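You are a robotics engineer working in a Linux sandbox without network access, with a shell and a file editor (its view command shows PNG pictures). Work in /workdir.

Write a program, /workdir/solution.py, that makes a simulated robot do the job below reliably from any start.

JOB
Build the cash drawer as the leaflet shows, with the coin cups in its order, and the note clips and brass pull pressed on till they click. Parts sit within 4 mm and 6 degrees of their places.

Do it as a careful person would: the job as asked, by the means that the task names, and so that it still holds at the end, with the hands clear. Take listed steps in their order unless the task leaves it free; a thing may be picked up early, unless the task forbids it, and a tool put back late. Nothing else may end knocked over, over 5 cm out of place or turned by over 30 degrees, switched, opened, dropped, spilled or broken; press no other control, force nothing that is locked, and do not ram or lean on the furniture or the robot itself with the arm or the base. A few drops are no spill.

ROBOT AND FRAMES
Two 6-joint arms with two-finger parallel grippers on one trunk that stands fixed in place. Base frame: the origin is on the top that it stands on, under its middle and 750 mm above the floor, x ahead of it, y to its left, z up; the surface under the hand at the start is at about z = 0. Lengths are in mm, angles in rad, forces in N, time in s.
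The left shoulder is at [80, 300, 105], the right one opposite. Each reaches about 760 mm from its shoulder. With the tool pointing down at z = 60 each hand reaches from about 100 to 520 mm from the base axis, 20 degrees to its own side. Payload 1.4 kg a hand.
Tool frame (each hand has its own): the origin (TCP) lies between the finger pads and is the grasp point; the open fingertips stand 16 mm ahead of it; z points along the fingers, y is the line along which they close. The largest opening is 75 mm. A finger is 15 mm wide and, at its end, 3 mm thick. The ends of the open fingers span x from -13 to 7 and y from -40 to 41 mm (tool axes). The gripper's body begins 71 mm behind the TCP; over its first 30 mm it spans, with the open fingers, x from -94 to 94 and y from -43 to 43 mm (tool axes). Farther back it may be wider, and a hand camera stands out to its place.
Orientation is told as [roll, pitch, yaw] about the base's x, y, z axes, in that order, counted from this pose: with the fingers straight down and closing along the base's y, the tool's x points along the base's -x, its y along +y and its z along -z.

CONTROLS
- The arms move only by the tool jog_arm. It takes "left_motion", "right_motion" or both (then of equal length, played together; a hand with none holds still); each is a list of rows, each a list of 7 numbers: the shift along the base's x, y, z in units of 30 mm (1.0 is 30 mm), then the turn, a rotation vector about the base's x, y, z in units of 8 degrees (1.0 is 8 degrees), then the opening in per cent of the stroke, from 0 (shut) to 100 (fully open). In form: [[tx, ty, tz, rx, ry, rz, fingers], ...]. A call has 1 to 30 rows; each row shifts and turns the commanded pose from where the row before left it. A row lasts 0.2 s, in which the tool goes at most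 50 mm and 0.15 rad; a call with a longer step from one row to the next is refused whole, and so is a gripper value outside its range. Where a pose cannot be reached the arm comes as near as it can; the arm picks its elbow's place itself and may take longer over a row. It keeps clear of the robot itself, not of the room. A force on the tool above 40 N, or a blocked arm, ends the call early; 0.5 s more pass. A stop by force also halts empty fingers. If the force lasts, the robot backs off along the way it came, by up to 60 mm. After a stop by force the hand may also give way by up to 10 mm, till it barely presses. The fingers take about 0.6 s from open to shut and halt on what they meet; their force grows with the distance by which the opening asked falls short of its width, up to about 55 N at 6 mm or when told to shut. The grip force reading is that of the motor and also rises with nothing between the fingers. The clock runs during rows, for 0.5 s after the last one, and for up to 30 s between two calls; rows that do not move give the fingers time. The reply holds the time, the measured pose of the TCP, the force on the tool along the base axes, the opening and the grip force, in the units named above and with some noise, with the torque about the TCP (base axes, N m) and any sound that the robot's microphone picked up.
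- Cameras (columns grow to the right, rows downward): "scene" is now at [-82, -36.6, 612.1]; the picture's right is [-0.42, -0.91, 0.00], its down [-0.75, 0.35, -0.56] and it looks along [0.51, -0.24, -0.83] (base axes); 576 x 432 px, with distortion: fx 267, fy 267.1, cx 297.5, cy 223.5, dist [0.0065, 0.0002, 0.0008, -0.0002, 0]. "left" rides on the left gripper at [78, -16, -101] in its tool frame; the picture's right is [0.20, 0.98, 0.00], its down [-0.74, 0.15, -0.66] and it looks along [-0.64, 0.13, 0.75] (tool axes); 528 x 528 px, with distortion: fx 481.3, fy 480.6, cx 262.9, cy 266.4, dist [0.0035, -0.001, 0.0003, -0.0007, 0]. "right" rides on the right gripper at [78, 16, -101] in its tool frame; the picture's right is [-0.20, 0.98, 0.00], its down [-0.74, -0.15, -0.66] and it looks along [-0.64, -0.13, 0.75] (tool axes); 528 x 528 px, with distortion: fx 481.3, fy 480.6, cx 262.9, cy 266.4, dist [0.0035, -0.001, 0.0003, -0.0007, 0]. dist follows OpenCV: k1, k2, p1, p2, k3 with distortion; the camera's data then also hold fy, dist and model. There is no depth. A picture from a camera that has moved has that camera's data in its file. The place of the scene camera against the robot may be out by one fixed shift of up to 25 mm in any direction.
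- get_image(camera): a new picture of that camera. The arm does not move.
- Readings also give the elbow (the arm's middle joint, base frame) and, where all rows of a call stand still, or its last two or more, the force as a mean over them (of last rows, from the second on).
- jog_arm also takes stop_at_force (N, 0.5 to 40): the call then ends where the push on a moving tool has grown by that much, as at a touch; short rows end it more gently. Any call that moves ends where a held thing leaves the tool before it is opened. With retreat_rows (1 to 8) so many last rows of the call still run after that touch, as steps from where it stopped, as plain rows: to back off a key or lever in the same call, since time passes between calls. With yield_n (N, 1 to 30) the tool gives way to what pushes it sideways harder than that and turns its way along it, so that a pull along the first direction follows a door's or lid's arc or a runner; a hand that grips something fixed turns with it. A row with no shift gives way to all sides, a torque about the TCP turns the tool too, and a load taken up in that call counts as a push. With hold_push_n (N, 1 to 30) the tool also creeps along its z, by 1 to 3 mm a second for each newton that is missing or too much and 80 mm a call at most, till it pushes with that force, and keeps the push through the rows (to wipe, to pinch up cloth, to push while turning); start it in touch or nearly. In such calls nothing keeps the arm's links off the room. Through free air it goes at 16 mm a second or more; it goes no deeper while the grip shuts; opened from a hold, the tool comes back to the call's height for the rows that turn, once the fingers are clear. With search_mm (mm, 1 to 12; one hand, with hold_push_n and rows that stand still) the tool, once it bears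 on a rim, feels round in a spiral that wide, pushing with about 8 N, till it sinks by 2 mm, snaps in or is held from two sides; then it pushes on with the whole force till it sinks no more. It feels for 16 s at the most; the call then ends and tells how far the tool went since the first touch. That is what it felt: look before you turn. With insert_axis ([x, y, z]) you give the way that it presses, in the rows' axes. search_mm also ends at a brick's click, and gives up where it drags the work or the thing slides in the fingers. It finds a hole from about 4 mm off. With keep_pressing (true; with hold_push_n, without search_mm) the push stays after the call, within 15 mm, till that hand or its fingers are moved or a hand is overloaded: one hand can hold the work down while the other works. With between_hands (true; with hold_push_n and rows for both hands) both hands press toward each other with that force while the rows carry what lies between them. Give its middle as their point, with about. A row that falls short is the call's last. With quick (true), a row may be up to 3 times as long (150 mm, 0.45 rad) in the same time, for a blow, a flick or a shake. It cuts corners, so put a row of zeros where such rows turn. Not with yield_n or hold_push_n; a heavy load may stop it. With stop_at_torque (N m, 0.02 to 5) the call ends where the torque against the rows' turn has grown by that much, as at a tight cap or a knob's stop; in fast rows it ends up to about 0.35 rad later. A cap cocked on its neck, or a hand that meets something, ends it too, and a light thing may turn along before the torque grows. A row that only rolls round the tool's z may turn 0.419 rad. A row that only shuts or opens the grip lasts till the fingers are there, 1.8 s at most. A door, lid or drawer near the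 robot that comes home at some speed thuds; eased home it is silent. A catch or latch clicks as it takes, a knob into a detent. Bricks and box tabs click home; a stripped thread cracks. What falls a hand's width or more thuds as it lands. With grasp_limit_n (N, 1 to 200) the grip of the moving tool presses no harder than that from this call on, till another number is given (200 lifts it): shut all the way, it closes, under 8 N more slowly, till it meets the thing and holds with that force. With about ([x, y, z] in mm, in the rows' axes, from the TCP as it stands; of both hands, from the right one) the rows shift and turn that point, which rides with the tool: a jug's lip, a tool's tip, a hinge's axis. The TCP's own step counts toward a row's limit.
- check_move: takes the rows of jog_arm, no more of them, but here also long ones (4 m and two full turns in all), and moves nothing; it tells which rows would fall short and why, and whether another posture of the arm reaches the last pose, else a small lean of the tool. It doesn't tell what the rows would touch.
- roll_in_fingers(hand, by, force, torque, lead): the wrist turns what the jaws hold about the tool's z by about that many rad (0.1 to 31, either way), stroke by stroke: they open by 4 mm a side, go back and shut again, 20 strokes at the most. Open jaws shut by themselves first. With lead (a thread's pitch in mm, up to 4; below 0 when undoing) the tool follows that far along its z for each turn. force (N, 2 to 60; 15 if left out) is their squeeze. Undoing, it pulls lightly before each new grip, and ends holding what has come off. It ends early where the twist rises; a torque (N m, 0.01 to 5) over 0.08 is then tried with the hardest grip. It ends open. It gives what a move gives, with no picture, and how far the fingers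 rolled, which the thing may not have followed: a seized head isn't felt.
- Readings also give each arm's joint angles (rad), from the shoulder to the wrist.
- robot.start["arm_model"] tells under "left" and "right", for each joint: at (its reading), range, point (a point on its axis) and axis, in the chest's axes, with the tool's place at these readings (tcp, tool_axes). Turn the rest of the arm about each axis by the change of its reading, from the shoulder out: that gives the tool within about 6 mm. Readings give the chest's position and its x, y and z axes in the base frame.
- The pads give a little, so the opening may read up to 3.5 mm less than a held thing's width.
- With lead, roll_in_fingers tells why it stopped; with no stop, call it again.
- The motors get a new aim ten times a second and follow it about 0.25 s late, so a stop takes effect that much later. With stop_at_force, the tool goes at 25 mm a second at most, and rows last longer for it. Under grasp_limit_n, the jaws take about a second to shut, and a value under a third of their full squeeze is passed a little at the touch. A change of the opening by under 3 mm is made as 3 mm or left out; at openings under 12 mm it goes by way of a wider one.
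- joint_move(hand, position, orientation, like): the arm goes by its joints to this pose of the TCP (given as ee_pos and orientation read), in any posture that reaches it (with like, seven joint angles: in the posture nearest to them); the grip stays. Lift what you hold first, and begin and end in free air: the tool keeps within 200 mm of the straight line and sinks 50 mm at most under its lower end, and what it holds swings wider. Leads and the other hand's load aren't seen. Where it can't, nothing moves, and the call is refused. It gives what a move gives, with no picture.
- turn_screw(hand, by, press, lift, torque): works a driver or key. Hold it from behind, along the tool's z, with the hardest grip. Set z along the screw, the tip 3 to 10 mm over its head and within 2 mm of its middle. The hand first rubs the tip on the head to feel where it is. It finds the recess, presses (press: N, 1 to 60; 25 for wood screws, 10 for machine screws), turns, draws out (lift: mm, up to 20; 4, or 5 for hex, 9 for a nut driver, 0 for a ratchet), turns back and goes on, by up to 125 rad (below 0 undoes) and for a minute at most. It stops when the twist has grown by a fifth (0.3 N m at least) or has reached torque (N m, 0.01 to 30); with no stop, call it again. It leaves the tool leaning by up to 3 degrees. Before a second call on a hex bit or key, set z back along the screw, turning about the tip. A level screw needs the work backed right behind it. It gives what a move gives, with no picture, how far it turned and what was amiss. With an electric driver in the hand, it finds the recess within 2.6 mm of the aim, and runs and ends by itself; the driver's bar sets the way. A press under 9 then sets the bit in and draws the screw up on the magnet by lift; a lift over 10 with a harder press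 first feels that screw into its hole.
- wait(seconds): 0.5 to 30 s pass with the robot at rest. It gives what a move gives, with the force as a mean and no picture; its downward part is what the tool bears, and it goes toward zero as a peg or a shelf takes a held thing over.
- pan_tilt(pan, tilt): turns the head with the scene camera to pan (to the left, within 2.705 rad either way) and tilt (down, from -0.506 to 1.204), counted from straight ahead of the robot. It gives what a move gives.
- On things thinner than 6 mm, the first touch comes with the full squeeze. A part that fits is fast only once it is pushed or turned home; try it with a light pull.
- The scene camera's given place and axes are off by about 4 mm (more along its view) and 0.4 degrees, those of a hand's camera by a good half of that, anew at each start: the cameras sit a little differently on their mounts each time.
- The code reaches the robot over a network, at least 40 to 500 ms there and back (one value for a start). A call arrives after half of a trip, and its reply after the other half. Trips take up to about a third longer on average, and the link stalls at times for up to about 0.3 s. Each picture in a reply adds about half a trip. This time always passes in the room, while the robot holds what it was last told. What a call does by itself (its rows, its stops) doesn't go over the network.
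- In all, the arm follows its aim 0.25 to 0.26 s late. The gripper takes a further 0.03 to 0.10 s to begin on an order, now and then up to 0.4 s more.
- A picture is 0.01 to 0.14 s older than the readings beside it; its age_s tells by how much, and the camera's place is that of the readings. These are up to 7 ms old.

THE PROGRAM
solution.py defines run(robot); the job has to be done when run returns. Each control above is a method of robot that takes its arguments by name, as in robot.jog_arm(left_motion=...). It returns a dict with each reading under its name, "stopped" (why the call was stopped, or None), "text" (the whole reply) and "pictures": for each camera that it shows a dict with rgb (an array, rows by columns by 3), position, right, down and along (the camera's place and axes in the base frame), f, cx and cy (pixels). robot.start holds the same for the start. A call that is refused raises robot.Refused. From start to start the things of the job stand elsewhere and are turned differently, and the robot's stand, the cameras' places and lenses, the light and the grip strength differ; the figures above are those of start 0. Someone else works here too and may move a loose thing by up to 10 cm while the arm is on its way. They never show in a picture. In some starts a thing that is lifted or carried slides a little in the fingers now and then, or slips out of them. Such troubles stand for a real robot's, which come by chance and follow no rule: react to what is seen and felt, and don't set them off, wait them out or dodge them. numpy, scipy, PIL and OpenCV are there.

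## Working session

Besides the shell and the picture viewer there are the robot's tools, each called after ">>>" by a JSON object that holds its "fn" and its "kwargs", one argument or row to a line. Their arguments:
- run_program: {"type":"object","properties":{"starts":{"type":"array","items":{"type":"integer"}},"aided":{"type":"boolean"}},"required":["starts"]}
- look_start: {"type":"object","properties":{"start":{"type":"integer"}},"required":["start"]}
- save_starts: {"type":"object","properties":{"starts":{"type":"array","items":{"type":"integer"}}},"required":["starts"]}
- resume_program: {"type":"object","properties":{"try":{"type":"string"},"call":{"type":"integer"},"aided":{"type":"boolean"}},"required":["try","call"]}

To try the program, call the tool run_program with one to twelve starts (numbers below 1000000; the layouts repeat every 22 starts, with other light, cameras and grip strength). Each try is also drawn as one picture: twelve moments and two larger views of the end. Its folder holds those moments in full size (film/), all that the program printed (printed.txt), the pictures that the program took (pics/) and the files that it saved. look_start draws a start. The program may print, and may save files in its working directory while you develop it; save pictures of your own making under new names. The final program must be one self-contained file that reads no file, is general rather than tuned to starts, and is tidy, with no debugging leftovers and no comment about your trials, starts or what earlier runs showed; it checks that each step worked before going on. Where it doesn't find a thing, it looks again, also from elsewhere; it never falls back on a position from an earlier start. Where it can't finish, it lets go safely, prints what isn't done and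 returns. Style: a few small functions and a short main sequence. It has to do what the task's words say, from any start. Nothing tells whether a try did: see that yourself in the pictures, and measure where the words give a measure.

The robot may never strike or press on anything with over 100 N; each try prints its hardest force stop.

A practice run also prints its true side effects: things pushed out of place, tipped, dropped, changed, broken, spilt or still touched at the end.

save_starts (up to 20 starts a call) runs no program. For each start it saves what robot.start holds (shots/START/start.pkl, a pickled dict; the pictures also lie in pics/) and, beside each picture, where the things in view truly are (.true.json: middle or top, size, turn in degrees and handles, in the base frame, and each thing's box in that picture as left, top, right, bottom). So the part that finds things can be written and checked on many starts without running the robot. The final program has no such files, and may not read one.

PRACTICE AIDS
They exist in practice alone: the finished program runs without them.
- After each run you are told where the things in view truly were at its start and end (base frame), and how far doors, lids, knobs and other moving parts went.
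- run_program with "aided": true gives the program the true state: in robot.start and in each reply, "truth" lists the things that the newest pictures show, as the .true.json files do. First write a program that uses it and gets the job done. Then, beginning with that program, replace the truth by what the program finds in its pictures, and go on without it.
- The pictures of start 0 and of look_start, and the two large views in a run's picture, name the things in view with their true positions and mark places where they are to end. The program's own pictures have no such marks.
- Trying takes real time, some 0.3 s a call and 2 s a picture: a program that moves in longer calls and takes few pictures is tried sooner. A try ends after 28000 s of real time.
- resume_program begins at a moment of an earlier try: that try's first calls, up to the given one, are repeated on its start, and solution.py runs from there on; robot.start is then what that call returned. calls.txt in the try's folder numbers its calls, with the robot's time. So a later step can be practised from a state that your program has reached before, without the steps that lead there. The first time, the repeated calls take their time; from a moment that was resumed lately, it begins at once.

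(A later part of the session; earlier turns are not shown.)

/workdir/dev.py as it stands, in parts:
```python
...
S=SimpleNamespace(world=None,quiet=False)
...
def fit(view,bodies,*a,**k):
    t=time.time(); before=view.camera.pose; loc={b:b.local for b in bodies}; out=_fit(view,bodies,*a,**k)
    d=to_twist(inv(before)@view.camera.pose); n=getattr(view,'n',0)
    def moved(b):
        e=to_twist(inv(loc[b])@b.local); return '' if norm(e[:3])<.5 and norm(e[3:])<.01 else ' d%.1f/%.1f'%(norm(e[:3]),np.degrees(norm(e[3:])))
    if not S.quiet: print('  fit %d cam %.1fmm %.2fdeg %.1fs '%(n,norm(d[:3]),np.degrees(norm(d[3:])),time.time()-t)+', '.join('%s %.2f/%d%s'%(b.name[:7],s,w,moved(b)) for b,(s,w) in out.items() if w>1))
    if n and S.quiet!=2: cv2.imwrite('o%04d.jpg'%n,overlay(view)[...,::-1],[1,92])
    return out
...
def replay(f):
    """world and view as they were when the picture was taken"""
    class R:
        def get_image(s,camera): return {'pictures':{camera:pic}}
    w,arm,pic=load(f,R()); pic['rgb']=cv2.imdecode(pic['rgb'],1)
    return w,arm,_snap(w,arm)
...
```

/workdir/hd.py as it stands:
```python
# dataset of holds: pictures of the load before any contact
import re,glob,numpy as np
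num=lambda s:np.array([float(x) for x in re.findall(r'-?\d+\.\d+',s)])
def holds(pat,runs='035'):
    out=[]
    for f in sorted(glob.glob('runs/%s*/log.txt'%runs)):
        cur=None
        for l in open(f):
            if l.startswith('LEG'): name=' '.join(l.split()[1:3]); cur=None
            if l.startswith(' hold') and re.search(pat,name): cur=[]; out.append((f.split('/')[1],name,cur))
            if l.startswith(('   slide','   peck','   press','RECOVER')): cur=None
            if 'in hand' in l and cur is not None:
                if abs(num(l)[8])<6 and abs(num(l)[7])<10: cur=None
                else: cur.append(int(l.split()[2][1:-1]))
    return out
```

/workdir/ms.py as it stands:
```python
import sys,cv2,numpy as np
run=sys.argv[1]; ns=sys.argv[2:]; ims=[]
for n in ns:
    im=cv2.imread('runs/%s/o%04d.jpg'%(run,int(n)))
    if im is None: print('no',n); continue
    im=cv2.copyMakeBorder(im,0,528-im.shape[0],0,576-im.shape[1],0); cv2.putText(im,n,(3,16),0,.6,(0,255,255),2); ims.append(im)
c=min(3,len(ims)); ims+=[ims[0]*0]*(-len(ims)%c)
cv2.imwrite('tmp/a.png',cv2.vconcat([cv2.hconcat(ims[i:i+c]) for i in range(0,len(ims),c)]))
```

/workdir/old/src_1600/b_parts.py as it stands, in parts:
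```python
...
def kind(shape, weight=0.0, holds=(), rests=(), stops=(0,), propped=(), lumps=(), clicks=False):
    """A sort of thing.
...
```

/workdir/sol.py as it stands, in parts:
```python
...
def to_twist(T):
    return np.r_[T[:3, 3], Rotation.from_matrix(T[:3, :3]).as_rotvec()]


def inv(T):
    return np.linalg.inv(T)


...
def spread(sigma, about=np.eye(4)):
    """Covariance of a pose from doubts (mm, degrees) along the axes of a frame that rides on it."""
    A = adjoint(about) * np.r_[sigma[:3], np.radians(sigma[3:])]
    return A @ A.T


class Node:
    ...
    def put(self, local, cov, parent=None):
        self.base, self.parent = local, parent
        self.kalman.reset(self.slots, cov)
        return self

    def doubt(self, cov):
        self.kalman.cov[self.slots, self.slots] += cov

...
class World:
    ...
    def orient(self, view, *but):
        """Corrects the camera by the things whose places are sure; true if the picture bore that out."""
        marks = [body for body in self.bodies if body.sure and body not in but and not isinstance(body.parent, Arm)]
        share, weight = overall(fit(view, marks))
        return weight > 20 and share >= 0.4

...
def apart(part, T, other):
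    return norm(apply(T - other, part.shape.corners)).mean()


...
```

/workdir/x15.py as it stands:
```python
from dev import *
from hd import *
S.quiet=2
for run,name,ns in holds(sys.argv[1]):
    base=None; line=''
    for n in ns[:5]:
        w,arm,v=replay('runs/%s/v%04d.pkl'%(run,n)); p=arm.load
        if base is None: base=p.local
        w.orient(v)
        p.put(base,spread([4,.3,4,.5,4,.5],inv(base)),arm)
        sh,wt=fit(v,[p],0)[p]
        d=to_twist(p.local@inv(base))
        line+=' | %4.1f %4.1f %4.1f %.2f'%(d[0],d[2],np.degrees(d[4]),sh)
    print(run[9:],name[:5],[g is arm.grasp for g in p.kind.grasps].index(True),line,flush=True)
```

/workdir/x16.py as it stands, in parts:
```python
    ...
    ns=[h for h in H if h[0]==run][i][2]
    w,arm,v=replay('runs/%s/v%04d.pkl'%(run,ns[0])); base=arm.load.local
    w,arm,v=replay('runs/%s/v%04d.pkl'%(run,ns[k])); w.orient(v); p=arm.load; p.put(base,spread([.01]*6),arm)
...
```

```bash
cd /workdir && time python x15.py 'back|front|pull|clip' | sort -k2,2 -s | cut -c1-130
```

```text
23 back  27  | -0.4 -0.5  0.3 0.82 | -0.9  0.1 -0.0 0.76 | -0.7 -0.2  0.0 0.76 | -0.7 -0.3  0.1 0.76 | -0.7 -0.3  0.1 0.81
24 back  21  |  0.9  0.6  0.1 0.82 |  0.7  0.7 -0.1 0.79 |  0.7  0.8 -0.1 0.80 |  0.8  0.8 -0.0 0.81 |  0.8  0.8 -0.1 0.81
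25 back  7  |  1.2  0.3  0.7 0.80 |  0.9  0.2  0.2 0.81 |  1.0  0.3  0.3 0.80 |  1.0  0.4  0.1 0.80 |  1.1  0.5 -1.0 0.82
28 back  21  | -0.0 -0.3 -0.0 0.83 | -0.1 -0.2 -0.2 0.79 | -0.1 -0.1 -0.2 0.79 |  0.0 -0.1 -0.2 0.80 |  0.0 -0.1 -0.2 0.80
30 back  21  | -1.5  0.3  0.1 0.81 | -1.6  0.0 -0.1 0.79 | -1.5 -0.1 -0.1 0.79 | -1.5 -0.2 -0.1 0.80 | -1.4 -0.3 -0.0 0.80
33 back  27  | -0.7  0.4 -0.1 0.80 | -0.8  0.4 -0.2 0.80 | -0.9  0.5 -0.2 0.81 | -0.7  0.3 -0.1 0.81 | -0.7  0.2 -0.1 0.82
34 back  33  | -0.5 -0.6  0.1 0.80 | -1.0 -0.4 -0.1 0.80 | -0.9 -0.6 -0.2 0.81 | -0.9 -0.8 -0.1 0.80 | -0.8 -0.8 -0.2 0.78
36 back  27  | -0.8 -0.2 -0.1 0.80 | -0.6 -0.3 -0.1 0.80 | -0.5 -0.3  0.0 0.80 | -0.4 -0.3  0.1 0.81 | -0.3 -0.4 -0.1 0.81
4 back  2  |  1.7 -1.2  0.1 0.84 |  1.6 -1.0  0.0 0.83 |  1.6 -0.9  0.0 0.83 |  1.6 -0.9  0.0 0.83 |  1.7 -1.0  0.1 0.83
40 back  27  | -1.2  0.4 -0.0 0.78 | -1.4  0.4 -0.1 0.79 | -1.3  0.3 -0.1 0.80 | -1.3  0.2  0.0 0.79 | -1.2  0.0  0.1 0.80
24 brass 32  | -0.4  0.8  0.4 0.81 | -0.2  2.8 -2.5 0.77
24 brass 32  | -0.3 -0.2  0.6 0.82 | -0.3 -0.2  0.5 0.81 | -0.2 -0.3  0.5 0.83 | -0.2 -0.2  0.4 0.83
28 brass 45  | -1.0 -0.0  0.4 0.79 |  0.2  1.7 -3.7 0.79 |  0.3  1.6 -3.8 0.81
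30 brass 53  | -0.7  0.1  0.1 0.77 | -0.7  0.1  0.3 0.78 | -0.5 -0.2  0.2 0.82
33 brass 20  | -0.4 -0.2  0.4 0.81 | -0.0 -0.7  0.5 0.83 | -0.2 -0.4  0.3 0.83
36 brass 59  | -0.6  1.2 -0.3 0.73 |  0.0  0.4 -0.2 0.77 | -0.1  0.6 -0.3 0.79
4 brass 46  |  0.7  1.2  0.5 0.85 |  0.4  1.9 -0.2 0.85
4 brass 31  | -0.2 -0.2  0.7 0.78 | -0.0 -0.7  0.9 0.77 | -0.0 -0.4  0.9 0.78
23 note  6  | -0.6  0.8  0.6 0.80 | -0.9  1.3  0.4 0.78
23 note  0  |  0.0 -1.9  0.2 0.71 |  0.7 -3.0 -1.3 0.75 |  0.4 -2.6 -1.1 0.75
23 note  0  | -0.4  3.0  6.6 0.71 |  0.4 -0.2  2.7 0.71 |  0.2 -0.0  2.1 0.71
23 note  24  |  1.2  0.8 -0.8 0.84
23 note  25  | -1.2 -0.4 -2.6 0.78
23 note  8  | -0.3  0.3  0.3 0.74 |  0.1 -0.5  0.6 0.76 | -0.3  0.1  0.8 0.77 | -0.4  0.2  1.1 0.71
24 note  6  | -0.2  0.9  0.7 0.69 | -0.4  1.5  0.1 0.76
24 note  8  | -0.0  0.1  0.2 0.82 | -0.1  0.1  0.3 0.78 | -0.0  0.1  0.3 0.77
24 note  0  |  0.5 -0.4 -1.0 0.70 | -0.1  0.6 -1.7 0.71 | -0.1  0.6 -1.5 0.69 |  0.3 -0.0 -1.7 0.72 |  0.1  0.1 -1.4 0.70
24 note  0 
24 note  4  | -1.1 -0.7 -2.6 0.33 |  0.1 -1.0 -1.4 0.75
24 note  8  |  0.3 -0.8  0.1 0.82 |  0.2 -0.8  0.3 0.77 |  0.1 -0.6  0.4 0.79 |  0.0 -0.5  1.4 0.77
28 note  0  | -0.6  2.2  5.0 0.69 | -0.4  2.9  6.2 0.70 |  0.0  2.3  6.3 0.69
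28 note  0  | -1.0 -0.8 -1.7 0.75 | -1.2 -0.4 -1.7 0.76 | -1.4 -0.1 -1.5 0.75
28 note  27  |  0.5 -0.3 -1.1 0.81
28 note  10  | -0.9  0.7  0.1 0.68 | -1.1  0.6  1.0 0.79 | -1.1  0.7  1.0 0.81 | -1.3  0.8  1.6 0.82
30 note  0  | -1.5  1.1  4.4 0.69 | -1.8  0.4  0.7 0.72 | -1.6  0.2  0.5 0.73
30 note  0  |  0.4 -0.6 -1.9 0.73 |  0.0 -0.1 -1.9 0.73 |  0.3 -0.4 -1.4 0.74
30 note  25  | -1.8  0.6  2.9 0.76
30 note  8  | -1.8  1.8  0.3 0.71 | -0.4 -0.7  0.4 0.76 | -0.5 -0.5  0.7 0.73
33 note  25  | -0.2 -0.1 -0.5 0.75
33 note  10  | -0.6 -0.8 -0.4 0.77 | -1.3 -0.0  1.2 0.78 | -1.2 -0.1  0.8 0.80
33 note  0  | -0.9  4.0  8.5 0.68 |  0.3  2.0  4.5 0.69 |  0.4  1.7  4.1 0.71
33 note  9  | -0.2 -0.1  0.1 0.74 | -0.2 -0.1  0.1 0.76
33 note  10  | -0.5  0.9 -0.3 0.80 | -1.1  1.6  0.3 0.80 | -1.1  1.5  0.4 0.80
36 note  22  | -1.5  1.3  1.8 0.83
36 note  22 
36 note  20  | -2.4  1.5  8.6 0.60
36 note  20 
36 note  6  |  0.4  0.4  0.6 0.74 |  0.7  0.3 -0.7 0.79
36 note  5  |  0.0 -0.5  0.2 0.80 |  0.1 -0.7  0.2 0.79
36 note  25  |  0.3  0.5 -0.7 0.79
36 note  8  | -0.4 -0.5  0.1 0.73 | -0.7 -0.2  0.6 0.78 | -0.8 -0.2  0.7 0.79 | -0.8 -0.2  1.0 0.77
36 note  6  |  0.5 -0.0  0.0 0.81 |  0.2  0.1  0.8 0.79 |  0.1  0.2  1.0 0.79 |  0.2  0.1  1.1 0.78
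36 note  6  | -0.3 -0.0 -0.3 0.77 | -0.4 -0.1 -0.0 0.80 | -0.3 -0.1 -0.0 0.78
4 note  0  |  1.1 -0.4 -1.4 0.73 |  0.5  0.7 -0.9 0.72 |  0.2  1.2 -1.4 0.71
4 note  6  |  0.4  0.6  0.3 0.70 |  0.0  1.1  0.1 0.73 |  0.1  1.0  0.1 0.72 | -0.3  1.4  0.5 0.72
4 note  0  |  1.0  0.5  4.3 0.70 |  0.5  0.1 -1.2 0.73 | -1.2  5.0  8.0 0.66
23 oak f 34  | -0.2 -1.1 -1.1 0.80 |  0.3 -1.5 -0.6 0.80 |  0.3 -1.5 -0.4 0.83 |  0.4 -1.6 -1.0 0.82 |  0.5 -1.5 -1.9 0.81
24 oak f 28  | -0.1  1.0  3.1 0.73 | -1.2 -1.6 -0.5 0.81 | -1.2 -1.5 -0.1 0.85 | -1.1 -1.6 -0.5 0.80 | -1.4 -1.3 -0.5 0.79
28 oak f 20  | -0.9  0.5  0.5 0.75 |  0.4 -0.1 -0.5 0.80 |  0.4 -0.2 -0.6 0.81 |  0.4 -0.1 -0.6 0.82 | -1.3  0.4  2.8 0.74
30 oak f 20  | -0.0  0.2 -0.8 0.81 | -0.8  0.6  0.5 0.75 | -0.8  0.6  0.5 0.74 | -0.7  0.5  0.4 0.73 | -0.9  0.7  0.6 0.72
33 oak f 34  |  0.5 -0.2 -0.6 0.82 |  0.6 -0.2 -0.4 0.81 |  0.6 -0.2 -0.4 0.81 |  0.6 -0.2 -0.5 0.81 |  0.5 -0.2 -0.4 0.80
36 oak f 28  | -0.0  0.5 -0.9 0.80 |  0.0  0.5 -0.8 0.79 | -0.0  0.4 -0.8 0.79 |  0.0  0.4 -0.8 0.78 |  0.1  0.6 -2.0 0.77
4 oak f 20  | -0.3  0.3 -0.9 0.83 | -1.4  1.0  0.8 0.76 |  0.0  0.2 -0.6 0.83 | -0.6  0.6  0.1 0.77 | -0.1  0.1  0.2 0.82
real	1m34.237s
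user	1m32.544s
sys	0m2.011s
```

```bash
cd /workdir && cat > x17.py <<'E'
from dev import *
from hd import *
S.quiet=2
for run,name,ns in holds(sys.argv[1]):
    base=None; line=''
    for n in ns[:6]:
        w,arm,v=replay('runs/%s/v%04d.pkl'%(run,n)); p=arm.load; k=w.kalman
        if base is None: base=cur=p.local; cov=k.cov[p.slots,p.slots].copy()
        w.orient(v)
        p.put(cur,cov,arm); x,c=k.x.copy(),k.cov.copy(); res=[]
        for s in .3,4:
            k.x,k.cov=x.copy(),c.copy(); p.doubt(spread([s,0,s,.1,s,.1],inv(cur)))
            sh,wt=fit(v,[p],0)[p]; res.append((sh,p.local,k.cov[p.slots,p.slots].copy()))
        a=apart(p,res[0][1],res[1][1]); take=res[1][0]>res[0][0]+.02
        _,cur,cov=res[int(take)]
        d=to_twist(cur@inv(base))
        line+=' |%4.1f%5.1f%5.1f %2d%+3d %3.1f%s'%(d[0],d[2],np.degrees(d[4]),res[0][0]*100,round((res[1][0]-res[0][0])*100),a,' *'[int(take)])
    if ns: print('%2s'%run[9:],name[:5],'%2d'%[g is arm.grasp for g in p.kind.grasps].index(True),line,flush=True)
E
(python x17.py 'divider|front|pull' > tmp/o1.txt & python x17.py 'clip|rail|red|blue' > tmp/o2.txt; wait); cat tmp/o1.txt tmp/o2.txt | sort -k2,2 -s | cut -c1-190
```

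```text
23 blue   6  |-0.1  0.2 -0.1 69 +0 0.1  |-0.1 -0.1  0.0 73 +0 0.1  |-0.1 -0.2  0.2 72 +0 0.2 
24 blue   5  |-0.4  0.4  1.4 70 +0 0.1  | 0.3  6.1 -3.5 62 +7 4.3*
24 blue   6  |-0.4 -0.7 -0.2 72 -1 0.1  |-0.5 -0.8 -0.5 68 +1 0.1  |-0.4 -0.8 -0.7 66 +0 0.1 
28 blue   7  | 0.1 -0.7  0.1 75 +0 0.1  | 0.2 -0.8  0.1 73 +0 0.1  | 0.2 -0.7  0.1 73 -1 0.0 
30 blue   7  |-1.3  0.7  0.8 73 +0 0.5  |-1.1  0.6  0.9 73 +0 0.2 
30 blue   4  |-0.4  0.8  0.0 68 +0 0.1  |-0.4  0.4  0.4 68 -1 0.3  |-0.3  0.1  0.6 69 -1 0.4 
33 blue   6  | 0.0  0.4  0.6 73 +0 0.1  | 0.1  0.3  0.3 71 +1 0.2  | 0.2  0.2  0.0 72 +0 0.1 
36 blue   3  |-0.4  0.1  1.1 73 +0 0.0  |-0.2  0.1  1.2 75 -1 0.0  |-0.2  0.2  1.2 76 +0 0.0 
 4 blue   6  | 0.9 -1.6 -0.5 68 -1 0.3  | 1.0 -1.8 -0.6 67 +0 0.2  | 1.1 -1.9 -0.7 68 -1 0.2 
24 brass 32  |-0.3  0.7  0.3 81 +0 0.2  |-0.2  2.9 -2.6 70 +6 1.8*
24 brass 32  |-0.3 -0.2  0.5 82 +0 0.1  |-0.2 -0.2  0.5 82 +0 0.1  |-0.2 -0.2  0.5 83 +0 0.1  |-0.2 -0.3  0.5 83 +0 0.1 
28 brass 45  |-1.0 -0.0  0.4 79 +0 0.1  | 0.2  1.6 -3.7 67+12 1.9* | 0.3  1.6 -3.7 80 +0 0.1 
30 brass 53  |-0.7 -0.0  0.1 77 +0 0.1  |-0.7  0.0  0.2 78 +0 0.1  |-0.5 -0.1  0.2 81 +0 0.2 
33 brass 20  |-0.4 -0.2  0.4 80 +0 0.0  |-0.2 -0.4  0.4 82 +0 0.2  |-0.2 -0.4  0.3 82 +0 0.0 
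36 brass 59  |-0.4  0.8 -0.2 74 +0 0.3  |-0.2  0.6 -0.2 76 +1 0.5  |-0.1  0.6 -0.2 80 -1 0.3 
 4 brass 46  | 0.9  1.0  0.2 85 +0 0.2  | 0.7  1.3  0.1 84 -1 0.7 
 4 brass 31  |-0.2 -0.1  0.6 77 +0 0.1  |-0.2 -0.3  0.7 76 +0 0.3  |-0.1 -0.3  0.8 77 +0 0.1 
23 cross 21  |-0.2  0.7 -0.0 81 +1 0.8  |-0.3  1.1  0.1 79 -1 0.7  |-0.3  1.4  0.2 79 -1 0.4  |-0.4  1.6  0.2 79 +0 0.3  |-0.4  1.8  0.3 77 +0 0.3  |-0.4  1.9  0.3 79 +0 0.2 
24 cross 15  | 1.1  1.0  0.5 81 +0 0.7  | 1.1  1.2  0.7 81 +0 0.4  | 1.1  1.3  0.8 81 +0 0.3  | 1.0  1.4  0.9 81 +0 0.2  | 1.0  1.6  1.0 81 +0 0.3  | 1.0  1.6  1.0 81 -1 0.2 
25 cross 14  | 0.7  0.7 -0.3 80 +1 0.5  | 0.6  1.2 -0.1 82 +0 0.6  | 0.6  1.5  0.0 82 -1 0.5  | 0.6  1.7  0.1 82 +0 0.3  | 0.5  1.9  0.1 81 +0 0.2  | 0.3  2.0  0.3 81 +0 0.6 
25 cross 14  | 7.1 -1.1 -0.1 69+11 6.7* | 7.1 -0.9 -0.0 80 +0 0.1  | 7.1 -0.7 -0.0 81 +1 0.2  | 7.1 -0.6  0.0 81 +1 0.2  | 7.0 -0.5  0.0 81 +1 0.2  | 7.0 -0.4  0.1 82 +0 0.3 
28 cross 26  | 1.1  0.8  0.3 80 +1 0.5  | 1.1  1.1  0.5 78 +2 0.2* | 1.1  1.3  0.5 80 +0 0.1  | 1.1  1.5  0.5 81 +0 0.1  | 1.0  1.6  0.6 81 +0 0.1  | 1.0  1.7  0.6 81 +0 0.1 
30 cross 15  |-0.5  0.5  0.4 77 +2 0.8  |-0.6  0.9  0.5 79 +0 0.4  |-0.7  1.4  0.6 79 +3 0.3* |-0.7  1.6  0.7 82 +0 0.1  |-0.8  1.7  0.6 82 +0 0.2  |-0.8  1.8  0.6 82 +0 0.2 
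33 cross 21  |-0.8  0.5  0.1 83 -2 0.6  |-0.9  0.9  0.2 82 -2 0.5  |-1.0  1.2  0.2 79 +0 0.4  |-1.0  1.4  0.2 80 +0 0.3  |-1.1  1.5  0.2 80 +0 0.2  |-1.1  1.7  0.3 80 +0 0.3 
34 cross 27  |-2.1  0.5 -0.3 81 +1 1.2  |-2.5  1.0 -0.6 79 +0 0.6  |-2.8  1.3 -0.7 80 +0 0.4  |-2.9  1.6 -0.7 80 +0 0.3  |-3.0  1.9 -0.7 80 +0 0.2  |-3.1  2.0 -0.6 80 +0 0.3 
36 cross 21  |-0.0  0.7  0.1 81 +0 0.7  |-0.2  1.0  0.2 81 +1 0.5  |-0.2  1.2  0.3 83 -1 0.4  |-0.3  1.4  0.3 83 -2 0.3  |-0.3  1.5  0.3 83 -2 0.3  |-0.3  1.6  0.3 81 +0 0.2 
 4 cross 20  |-0.5  0.9 -0.1 77 +2 0.8  |-0.6  1.3 -0.0 79 +2 0.6  |-0.6  1.7 -0.0 79 +1 0.5  |-0.6  1.9 -0.0 80 +0 0.4  |-0.7  2.1  0.0 80 +0 0.4  |-0.7  2.2  0.1 80 +0 0.2 
40 cross 21  |-0.4  0.4  0.1 80 +0 0.6  |-0.5  0.8  0.1 75 +1 0.6  |-0.5  1.1  0.2 76 +0 0.4  |-0.6  1.3  0.2 77 +0 0.2  |-0.6  1.4  0.2 77 +0 0.2  |-0.6  1.5  0.3 78 +0 0.1 
23 divid 12  |-0.7 -0.2 -0.6 83 +2 0.8  |-0.7 -0.2 -0.6 78 +0 0.7  |-1.0 -0.1 -0.5 78 +0 1.4  |-1.2  0.1 -0.2 78 +0 0.8  |-1.4  0.3  0.2 78 +1 1.1  |-1.4  0.4  0.4 78 +1 2.2 
23 divid 12  |-0.6  0.4 -0.4 81 +1 1.1  |-0.6  0.3 -0.2 79 +0 0.2  |-0.6  0.4 -0.1 78 +0 0.2  |-0.7  0.6 -0.0 81 -1 0.4  |-0.8  0.7  0.1 81 +0 0.4  |-0.8  0.8  0.2 81 +0 0.3 
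24 divid 12  |-0.0  0.4  0.2 80 +0 0.7  |-0.1  0.3  0.4 78 +0 0.9  |-0.1  0.3  0.5 79 -1 0.8  |-0.2  0.4  0.6 79 -1 1.1  |-0.2  0.4  0.6 78 +0 1.0  |-0.2  0.4  0.6 79 +0 0.1 
24 divid 12  | 0.2  0.2  0.3 82 -2 0.3  | 0.3  0.2  0.4 82 +0 0.2  | 0.3  0.2  0.5 84 +0 0.1  | 0.3  0.2  0.5 83 +0 0.1  | 0.3  0.2  0.6 82 -1 0.2  | 0.3  0.2  0.5 83 -2 0.1 
28 divid 12  | 0.1  0.7 -0.1 81 +0 0.9  | 0.3  0.7  0.2 78 +0 1.7  | 0.4  0.6  0.3 78 +0 1.0  | 0.3  0.6  0.5 77 +0 1.0  | 0.3  0.7  0.7 77 +0 0.9  | 0.1  0.8  1.0 78 +0 1.8 
28 divid 12  |-0.5  0.4  0.1 79 +2 1.4  |-0.8  0.6  0.7 80 +0 0.7  |-0.9  0.6  1.0 79 +1 0.2  |-1.0  0.7  1.2 79 +0 0.6  |-1.0  0.8  1.2 79 +0 0.5  |-1.0  0.8  1.3 79 +0 0.5 
30 divid 12  |-0.8  0.3 -0.0 81 +1 1.1  |-0.8  0.4  0.2 77 +1 0.1  |-0.8  0.4  0.3 77 +0 0.1  |-1.0  0.5  0.6 79 +0 0.8  |-1.0  0.6  0.7 79 +0 0.8  |-1.2  0.8  0.9 79 +0 0.8 
30 divid 12  |-0.5  0.4  0.3 80 +1 0.9  |-0.4  0.5  0.6 77 -2 0.6  |-0.4  0.6  0.8 76 +0 0.2  |-0.4  0.6  0.8 77 +0 0.3  |-0.4  0.6  0.9 77 +0 0.5  |-0.5  0.6  1.0 76 +2 0.5 
33 divid 12  |-0.5  0.6  0.1 81 +1 0.5  |-0.7  0.8  0.2 80 +0 2.0  |-0.8  0.9  0.3 81 +0 0.3  |-0.8  1.0  0.3 82 -1 0.3  |-0.8  1.0  0.4 79 +0 0.4  |-0.9  1.0  0.4 80 +0 0.2 
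33 divid 12  |-0.9  0.4 -0.1 82 -1 1.2  |-0.8  0.7 -0.1 79 -1 1.0  |-0.9  0.6  0.0 80 +0 0.6  |-0.8  0.7  0.1 79 +0 0.5  |-1.0  0.7  0.1 78 +0 0.6  |-0.9  1.1  0.1 80 -1 0.8 
34 divid 12  | 0.0  0.5 -0.1 80 -1 0.7  |-0.2  0.6 -0.1 77 -1 0.7  |-0.3  0.8 -0.0 76 +0 0.6  |-0.3  0.8 -0.0 75 +0 0.2  |-0.4  0.9 -0.1 76 +0 0.6  |-0.6  1.0 -0.2 78 +1 0.9 
34 divid 12  |-1.3 -0.7 -0.2 68 +2 3.1  |-7.0 -2.1 -1.6 68 +8 6.2* |-9.9 -2.3 -0.7 77 +4 2.7* |-9.9 -2.3 -0.6 81 +0 0.1 
36 divid 12  |-0.1  0.3  0.3 82 +0 0.9  |-0.3  0.5  0.4 81 -2 0.7  |-0.3  0.5  0.4 81 +0 0.1  |-0.4  0.6  0.4 81 -1 0.5  |-0.4  0.6  0.4 81 -2 0.3  |-0.4  0.6  0.5 81 +0 0.1 
36 divid 12  | 0.3  0.4 -0.2 82 -1 3.4  | 0.9  0.4  3.0 77 +3 3.7* | 0.6  0.7  3.2 81 +2 1.9  | 0.5  0.9  3.3 80 +0 1.7  | 0.2  0.6  3.5 80 -1 1.5  |-0.0  0.6  3.6 79 +0 1.4 
 4 divid  8  |-0.7  0.3 -0.2 82 -1 1.1  |-0.8  0.4 -0.2 79 -1 0.4  |-0.9  0.5 -0.3 78 -2 0.3  |-1.0  0.6 -0.3 78 +0 0.1  |-1.1  0.7 -0.3 78 +0 0.5  |-1.2  0.8 -0.3 76 +2 0.7 
 4 divid 12  |-0.3  0.1 -0.1 81 +0 0.4  |-0.4  0.2 -0.1 81 +0 0.4  |-0.5  0.3  0.0 82 +0 0.4  |-0.6  0.4  0.2 80 -1 0.7  |-0.5  0.5  0.1 80 +0 0.3  |-0.5  0.5 -0.0 80 +0 0.2 
40 divid 12  |-0.4 -0.4 -0.3 82 +0 0.4  |-0.3 -0.5 -0.0 77 +0 0.4  |-0.3 -0.5  0.1 75 +1 0.3  |-0.4 -0.4  0.3 75 +1 0.8  |-0.4 -0.4  0.3 76 +0 0.1  |-0.4 -0.4  0.4 75 +0 0.3 
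40 divid 12  |-0.1  0.1  0.3 80 +0 0.9 
23 note   6  |-0.4  0.5  0.4 79 +2 0.2  |-0.5  0.7  0.3 78 +0 0.6 
23 note   0  |-0.3 -1.7 -0.8 74 -2 1.6  |-0.1 -2.0 -0.8 75 +1 0.4  |-0.1 -2.1 -0.8 75 -6 2.0 
23 note   0  | 0.0 -0.5  0.1 75 -5 4.5  | 0.1 -0.6 -0.1 74 +1 0.5  | 0.2 -0.7 -0.3 75 +1 0.5 
23 note  24  | 1.0  0.8 -0.5 83 +1 0.3 
23 note  25  |-0.8 -0.6 -0.8 79 -1 2.6 
23 note   8  |-0.1 -0.0  0.2 74 +2 0.4  |-0.2  0.0  0.5 75 +0 0.1  |-0.2  0.1  0.6 76 -1 0.2  |-0.3  0.1  0.8 76 +0 0.3 
24 note   6  | 0.1  0.5  0.3 68 +0 0.3  |-0.1  1.0  0.1 72 -1 1.2 
24 note   8  | 0.0 -0.0  0.2 81 -1 0.1  |-0.0  0.1  0.2 78 +1 0.2  |-0.1  0.1  0.2 77 +0 0.1 
24 note   0  | 0.2 -0.1 -0.5 68 +1 0.4  | 0.2  0.1 -1.1 70 +2 1.1  | 0.1  0.2 -1.3 70 -2 0.2  | 0.2  0.2 -1.5 71 +2 0.4  | 0.2  0.1 -1.6 71 +0 0.1 
24 note   4  |-1.3 -0.4 -1.9 32 +0 0.6  | 1.0 -2.5 -1.7 70 +3 1.7*
24 note   8  | 0.1 -0.6  0.2 81 +0 0.2  | 0.2 -0.7  0.2 76 +0 0.5  | 0.2 -0.7  0.3 78 +0 0.2  | 0.2 -0.6  0.4 78 -3 0.6 
28 note   0  | 0.1 -0.2 -0.3 75 -6 4.3  | 0.0 -0.1 -0.8 73 -5 4.4  |-0.0  0.0 -0.9 77 -9 4.1 
28 note   0  |-1.1 -0.5 -1.2 74 +1 0.4  |-1.1 -0.5 -1.5 76 -7 5.3  |-1.2 -0.4 -1.6 76 -7 4.5 
28 note  27  | 0.6 -0.3 -1.2 66+15 1.1*
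28 note  10  |-0.5  0.3 -0.0 68 +0 0.5  |-0.9  0.4  0.3 77 +1 0.9  |-1.0  0.5  0.6 79 +1 0.4  |-1.0  0.6  0.9 79 +1 0.6 
30 note   0  |-0.9 -0.8  0.1 76 +0 0.1  |-1.1 -0.5  0.1 74 -1 0.8  |-1.2 -0.5  0.1 75 -6 2.7 
30 note   0  | 0.1 -0.2 -1.3 73 -8 4.0  | 0.1 -0.2 -1.6 72 +0 0.8  | 0.2 -0.3 -1.7 74 +0 0.2 
30 note  25  |-0.2 -0.7  0.1 74 -1 2.9 
30 note   8  |-0.3 -0.4 -0.0 73 -3 1.7  |-0.4 -0.5  0.2 74 +0 0.2  |-0.4 -0.5  0.3 72 +1 0.2 
33 note  25  |-0.2 -0.1 -0.4 74 +1 0.2 
33 note  10  |-0.7 -0.7 -0.3 77 +0 0.1  |-0.9 -0.5 -0.1 79 +1 0.6  |-1.1 -0.3  0.2 80 +1 0.5 
33 note   0  | 0.2  0.2 -1.0 79-12 6.9  | 0.2  0.2 -1.2 79 -8 2.5  | 0.3  0.2 -1.3 80 -9 2.2 
33 note   9  |-0.2 -0.2  0.1 74 +0 0.0  |-0.2 -0.2  0.1 76 +0 0.1 
33 note  10  |-0.3  0.6 -0.4 81 +0 0.1  |-0.6  0.9 -0.1 79 +1 0.4  |-0.7  1.1  0.0 79 +0 0.4 
36 note  22  |-1.6  1.4  1.8 80 +3 2.4*
36 note  20  | 0.3 -0.0 -1.5 64 -4 12.6 
36 note   6  | 0.5  0.3  0.6 73 +0 0.2  | 0.6  0.4 -0.0 79 +0 0.4 
36 note   5  |-0.2 -0.2  0.1 79 +0 0.4  | 0.0 -0.4  0.1 78 +0 0.4 
36 note  25  | 0.3  0.4 -0.5 79 +0 0.3 
36 note   8  |-0.6 -0.2 -0.0 75 -7 0.9  |-0.6 -0.3  0.3 76 +1 0.6  |-0.6 -0.3  0.5 76 +0 0.3  |-0.6 -0.3  0.7 76 +0 0.3 
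36 note   6  | 0.4  0.0  0.1 81 +0 0.1  | 0.4 -0.1  0.2 78 +0 0.2  | 0.4 -0.1  0.3 78 +0 0.3  | 0.4 -0.1  0.4 79 +0 0.3 
36 note   6  |-0.3 -0.0 -0.2 77 +0 0.0  |-0.3 -0.1 -0.1 78 +0 0.3  |-0.3 -0.1 -0.1 78 +0 0.1 
 4 note   0  | 0.7  0.1 -0.8 73 +0 0.5  | 0.6  0.4 -0.9 71 +0 1.1  | 0.5  0.6 -1.0 71 +0 1.1 
 4 note   6  | 0.4  0.5  0.2 70 +0 0.0  | 0.2  0.8  0.1 73 +0 0.4  | 0.2  0.9  0.1 71 +0 0.2  | 0.1  1.0  0.1 71 +2 0.3 
 4 note   0  | 1.0 -0.6 -0.4 71 -7 5.8  | 0.8 -0.3 -0.8 72 +0 0.9  | 0.7 -0.2 -0.9 71 -6 4.5 
23 oak f 34  |-0.1 -0.9 -0.6 81 -1 1.2  | 0.1 -1.2 -0.5 81 -1 0.5  | 0.2 -1.3 -0.6 82 -2 0.4  | 0.3 -1.5 -0.7 79 +1 0.5  | 0.5 -1.4 -0.9 77 +1 1.9 
24 oak f 28  |-1.3 -1.5 -0.1 80 -6 1.5  |-1.3 -1.4 -0.2 78 +0 0.2  |-1.4 -1.4 -0.3 80 +0 0.5  |-1.4 -1.4 -0.4 79 -1 0.9  |-1.4 -1.4 -0.5 78 -1 0.8  |-1.4 -1.4 -0.5 78 -1 0.8 
28 oak f 20  | 0.3 -0.0 -0.6 81 -5 3.0  | 0.3 -0.0 -0.6 81 +0 0.1  | 0.3 -0.1 -0.7 82 +0 0.1  | 0.3 -0.1 -0.7 81 +0 0.0  |-0.3 -0.0  1.2 67+13 3.4* |-0.3 -0.1  2.0 79 +2 0.9 
30 oak f 20  | 0.0  0.1 -0.7 81 +0 0.2  | 0.1  0.1 -0.7 80 +0 0.2  | 0.1  0.1 -0.7 80 +0 0.1  | 0.2  0.0 -0.7 81 +0 0.1  | 0.2  0.1 -0.7 80 +0 0.1  | 0.2  0.0 -0.7 81 +0 0.0 
33 oak f 34  | 0.3  0.1 -0.2 81 +0 0.6  | 0.4 -0.0 -0.3 80 +0 0.4  | 0.5 -0.1 -0.4 81 +0 0.2  | 0.5 -0.1 -0.5 81 +0 0.2  | 0.5 -0.2 -0.5 79 +0 0.2  | 0.5 -0.2 -0.6 80 +0 0.3 
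36 oak f 28  | 0.1  0.5 -0.5 78 +1 0.9  | 0.0  0.5 -0.7 79 +0 0.1  |-0.0  0.5 -0.8 79 +0 0.1  |-0.1  0.5 -0.9 79 +0 0.2  |-0.0  0.6 -1.2 76 +1 2.2 
 4 oak f 20  |-0.1  0.1 -0.7 82 +0 0.3  | 0.0  0.1 -0.6 83 +0 0.1  | 0.1  0.1 -0.6 83 -1 0.2  | 0.1  0.1 -0.6 82 +0 0.2  |-0.0  0.1 -0.2 80 +1 1.0  |-0.1  0.1 -0.1 82 +0 0.4 
23 red c  4  |-0.3 -0.4  0.1 74 +0 0.0  |-0.4 -0.5  0.3 69 -1 0.5  |-0.4 -0.5  0.5 73 +0 0.4 
24 red c  3  |-0.5 -0.2  1.7 76 +0 0.2  |-1.4  3.8  1.1 71 +4 2.0* |-1.4  3.8  1.2 76 +0 0.1 
28 red c  6  |-2.8 -3.6  0.7 74 +0 0.4  |-2.8 -3.8  1.0 70 +1 0.9  |-2.9 -3.9  1.2 73 -1 0.9 
30 red c  4  |-0.7  1.5 -0.2 70 +0 0.2  |-0.7  1.6 -0.1 71 -1 0.1  |-0.7  1.7 -0.1 70 +0 0.0 
33 red c  5  |-0.4  0.5  0.6 77 +0 0.1  |-0.6  0.6  0.9 76 +0 0.1  |-0.6  0.7  1.0 76 +0 0.1 
36 red c  4  |-2.5  0.2 -0.1 71 +0 0.1  |-2.6  0.2 -0.0 71 +0 0.1  |-2.6  0.3  0.0 73 +0 0.1 
 4 red c  9  |-0.5  0.6  0.5 72 +0 0.2  |-0.5  0.6  0.3 73 -1 0.2  |-0.5  0.7  0.2 72 +0 0.1 
```

```bash
cd /workdir && awk '/LEG back/{f=1} f' runs/035_start25/log.txt | head -48 | cut -c1-230; grep -n " b \[" runs/035_start25/log.txt; python ms.py 035_start25 $(awk '/LEG back/{f=1} f' runs/035_start25/log.txt | grep "^  fit" | awk '{print $2}' | uniq | head -6)
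```

```text
LEG back board  right grasp 7 tilt 16 skew 0 -> home tilt 16 3s
  fit 109 cam 1.3mm 0.15deg 1.3s rack 0.80/82, cross r 0.84/112, divider 0.75/49, divider 0.68/11, oak fro 0.79/95
  fit 109 cam 0.1mm 0.02deg 0.2s back bo 0.81/113
  fit 111 cam 0.3mm 0.16deg 0.6s rack 0.80/84, cross r 0.82/115, divider 0.78/53, divider 0.72/13, oak fro 0.74/86
  fit 111 cam 0.1mm 0.02deg 0.2s back bo 0.79/121
 hold [115] width 11.5 (0.4 -1.2 1.0 | 0.34 -0.07 0.20)
  fit 117 cam 0.6mm 0.22deg 1.1s rack 0.67/26, cross r 0.82/79, divider 0.78/70, divider 0.73/12, oak fro 0.80/122
  fit 117 cam 0.0mm 0.00deg 0.2s back bo 0.81/67 d1.2/0.6
   in hand [117] (0.6 0.1 -0.7 | 0.24 0.58 0.08) off (-43.1 -344.8 21.8 | 0.51 1.08 0.11)
  fit 120 cam 1.2mm 0.26deg 1.2s jig 0.85/37, case 0.82/48
  fit 120 cam 0.0mm 0.00deg 0.4s back bo 0.81/66 d0.6/0.7
   in hand [120] (0.3 0.1 -0.4 | -0.26 0.14 -0.04) off (-0.9 1.0 75.9 | -0.41 -0.58 0.06)
  fit 122 cam 0.7mm 0.17deg 0.2s jig 0.83/41, case 0.78/49
  fit 122 cam 0.0mm 0.00deg 0.1s back bo 0.82/65
   in hand [122] (0.4 0.1 -0.3 | -0.40 0.09 -0.10) off (0.8 0.2 62.2 | -0.33 -0.77 0.05)
  fit 127 cam 1.1mm 0.19deg 0.2s jig 0.82/52, case 0.80/53
  fit 127 cam 0.0mm 0.00deg 0.3s back bo 0.81/66
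   in hand [127] (0.3 0.1 -0.2 | -0.40 -0.09 -0.14) off (0.6 -2.1 51.7 | -0.59 -0.04 -0.11)
   step [127] [0. 0.] top 53.1 (0.6 -2.1 51.7 | -0.59 -0.04 -0.11) F 2 1 5
  fit 129 cam 1.1mm 0.12deg 0.4s jig 0.79/54, case 0.80/55
  fit 129 cam 0.0mm 0.00deg 0.3s back bo 0.81/69 d0.3/0.9
   in hand [129] (0.5 0.2 -0.1 | -0.28 -1.04 -0.18) off (0.3 -1.4 49.3 | -1.45 -0.09 -0.11)
   step [129] [0. 0.] top 52.8 (0.3 -1.4 49.3 | -1.45 -0.09 -0.11) F 6 1 5
   slide [130] [2.5 0. ] -> [ 2.08 -2.74 52.17] F -8 -2 1
  fit 132 cam 1.4mm 0.12deg 0.7s jig 0.81/46, case 0.81/51
  fit 132 cam 0.0mm 0.00deg 0.6s back bo 0.82/70 d0.3/0.6
   in hand [132] (0.6 0.1 0.0 | -0.29 -1.66 -0.05) off (0.1 -2.4 50.2 | -0.90 -0.40 0.02)
   step [132] [ 2.08 -2.74] top 52.4 (0.1 -2.4 50.2 | -0.90 -0.40 0.02) F 6 4 4
   slide [133] [-2.5  0. ] -> [-1.54  0.03 49.54] F 6 2 4
  fit 135 cam 0.3mm 0.05deg 0.3s jig 0.78/30, case 0.81/55
  fit 135 cam 0.0mm 0.00deg 0.3s back bo 0.84/68 d0.6/2.9
   in hand [135] (1.1 0.1 -0.2 | -0.29 -4.57 0.09) off (0.0 -0.7 42.4 | -3.57 -0.76 -0.09)
   step [135] [-1.54  0.03] top 51.1 (0.0 -0.7 42.4 | -3.57 -0.76 -0.09) F 7 3 5
   slide [136] [-1.2  2.5] -> [-1.39  1.03 50.52] F 2 1 3
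  fit 138 cam 0.3mm 0.06deg 0.2s jig 0.82/30, case 0.81/46
  fit 138 cam 0.0mm 0.00deg 0.2s back bo 0.83/68 d0.5/1.6
   in hand [138] (1.2 0.2 -0.2 | -0.27 -6.16 0.10) off (0.2 -1.2 45.7 | -2.42 -0.58 -0.24)
   step [138] [-1.39  1.03] top 51.7 (0.2 -1.2 45.7 | -2.42 -0.58 -0.24) F 7 3 4
   slide [139] [-1.2 -2.5] -> [-1.96 -6.59 49.24] F 4 4 3
  fit 141 cam 0.5mm 0.04deg 0.3s jig 0.75/31, case 0.76/47
  fit 141 cam 0.0mm 0.00deg 0.2s back bo 0.84/67 d0.6/1.7
   in hand [141] (1.4 0.2 -0.1 | -0.28 -7.88 0.14) off (-2.0 -6.7 46.9 | -2.01 -0.14 -0.25)
   step [141] [-1.96 -6.59] top 51.8 (-2.0 -6.7 46.9 | -2.01 -0.14 -0.25) F 6 2 4
   slide [142] [ 0.4 -2.5] -> [-1.84 -4.73 49.72] F -8 -2 2
  fit 144 cam 0.2mm 0.01deg 0.2s jig 0.82/29, case 0.77/43
  fit 144 cam 0.0mm 0.00deg 0.1s back bo 0.84/69 d0.6/2.1
   in hand [144] (1.6 0.2 -0.1 | -0.32 -9.96 0.23) off (-1.4 -6.1 45.3 | -2.51 -0.24 -0.48)
   step [144] [-1.84 -4.73] top 51.5 (-1.4 -6.1 45.3 | -2.51 -0.24 -0.48) F 7 2 4
9:  right b [-30.13  -2.14  -7.39] d [ 0.09 -0.22 -1.5  -5.61 -0.27  1.75] k [-0.07  0.09 -0.14 -0.11 -0.2  -0.13] mount [ 0.42  0.91 -0.09  0.14 -0.03 -0.04]
15:  left b [10.75 -2.87 -7.18] d [ 1.01 -0.68 -0.04  2.63  2.76 -0.7 ] k [ 0.38 -0.28 -0.57 -0.4   0.24  0.11] mount [ 0.61 -0.42  0.89  0.03 -0.02 -0.07]
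```

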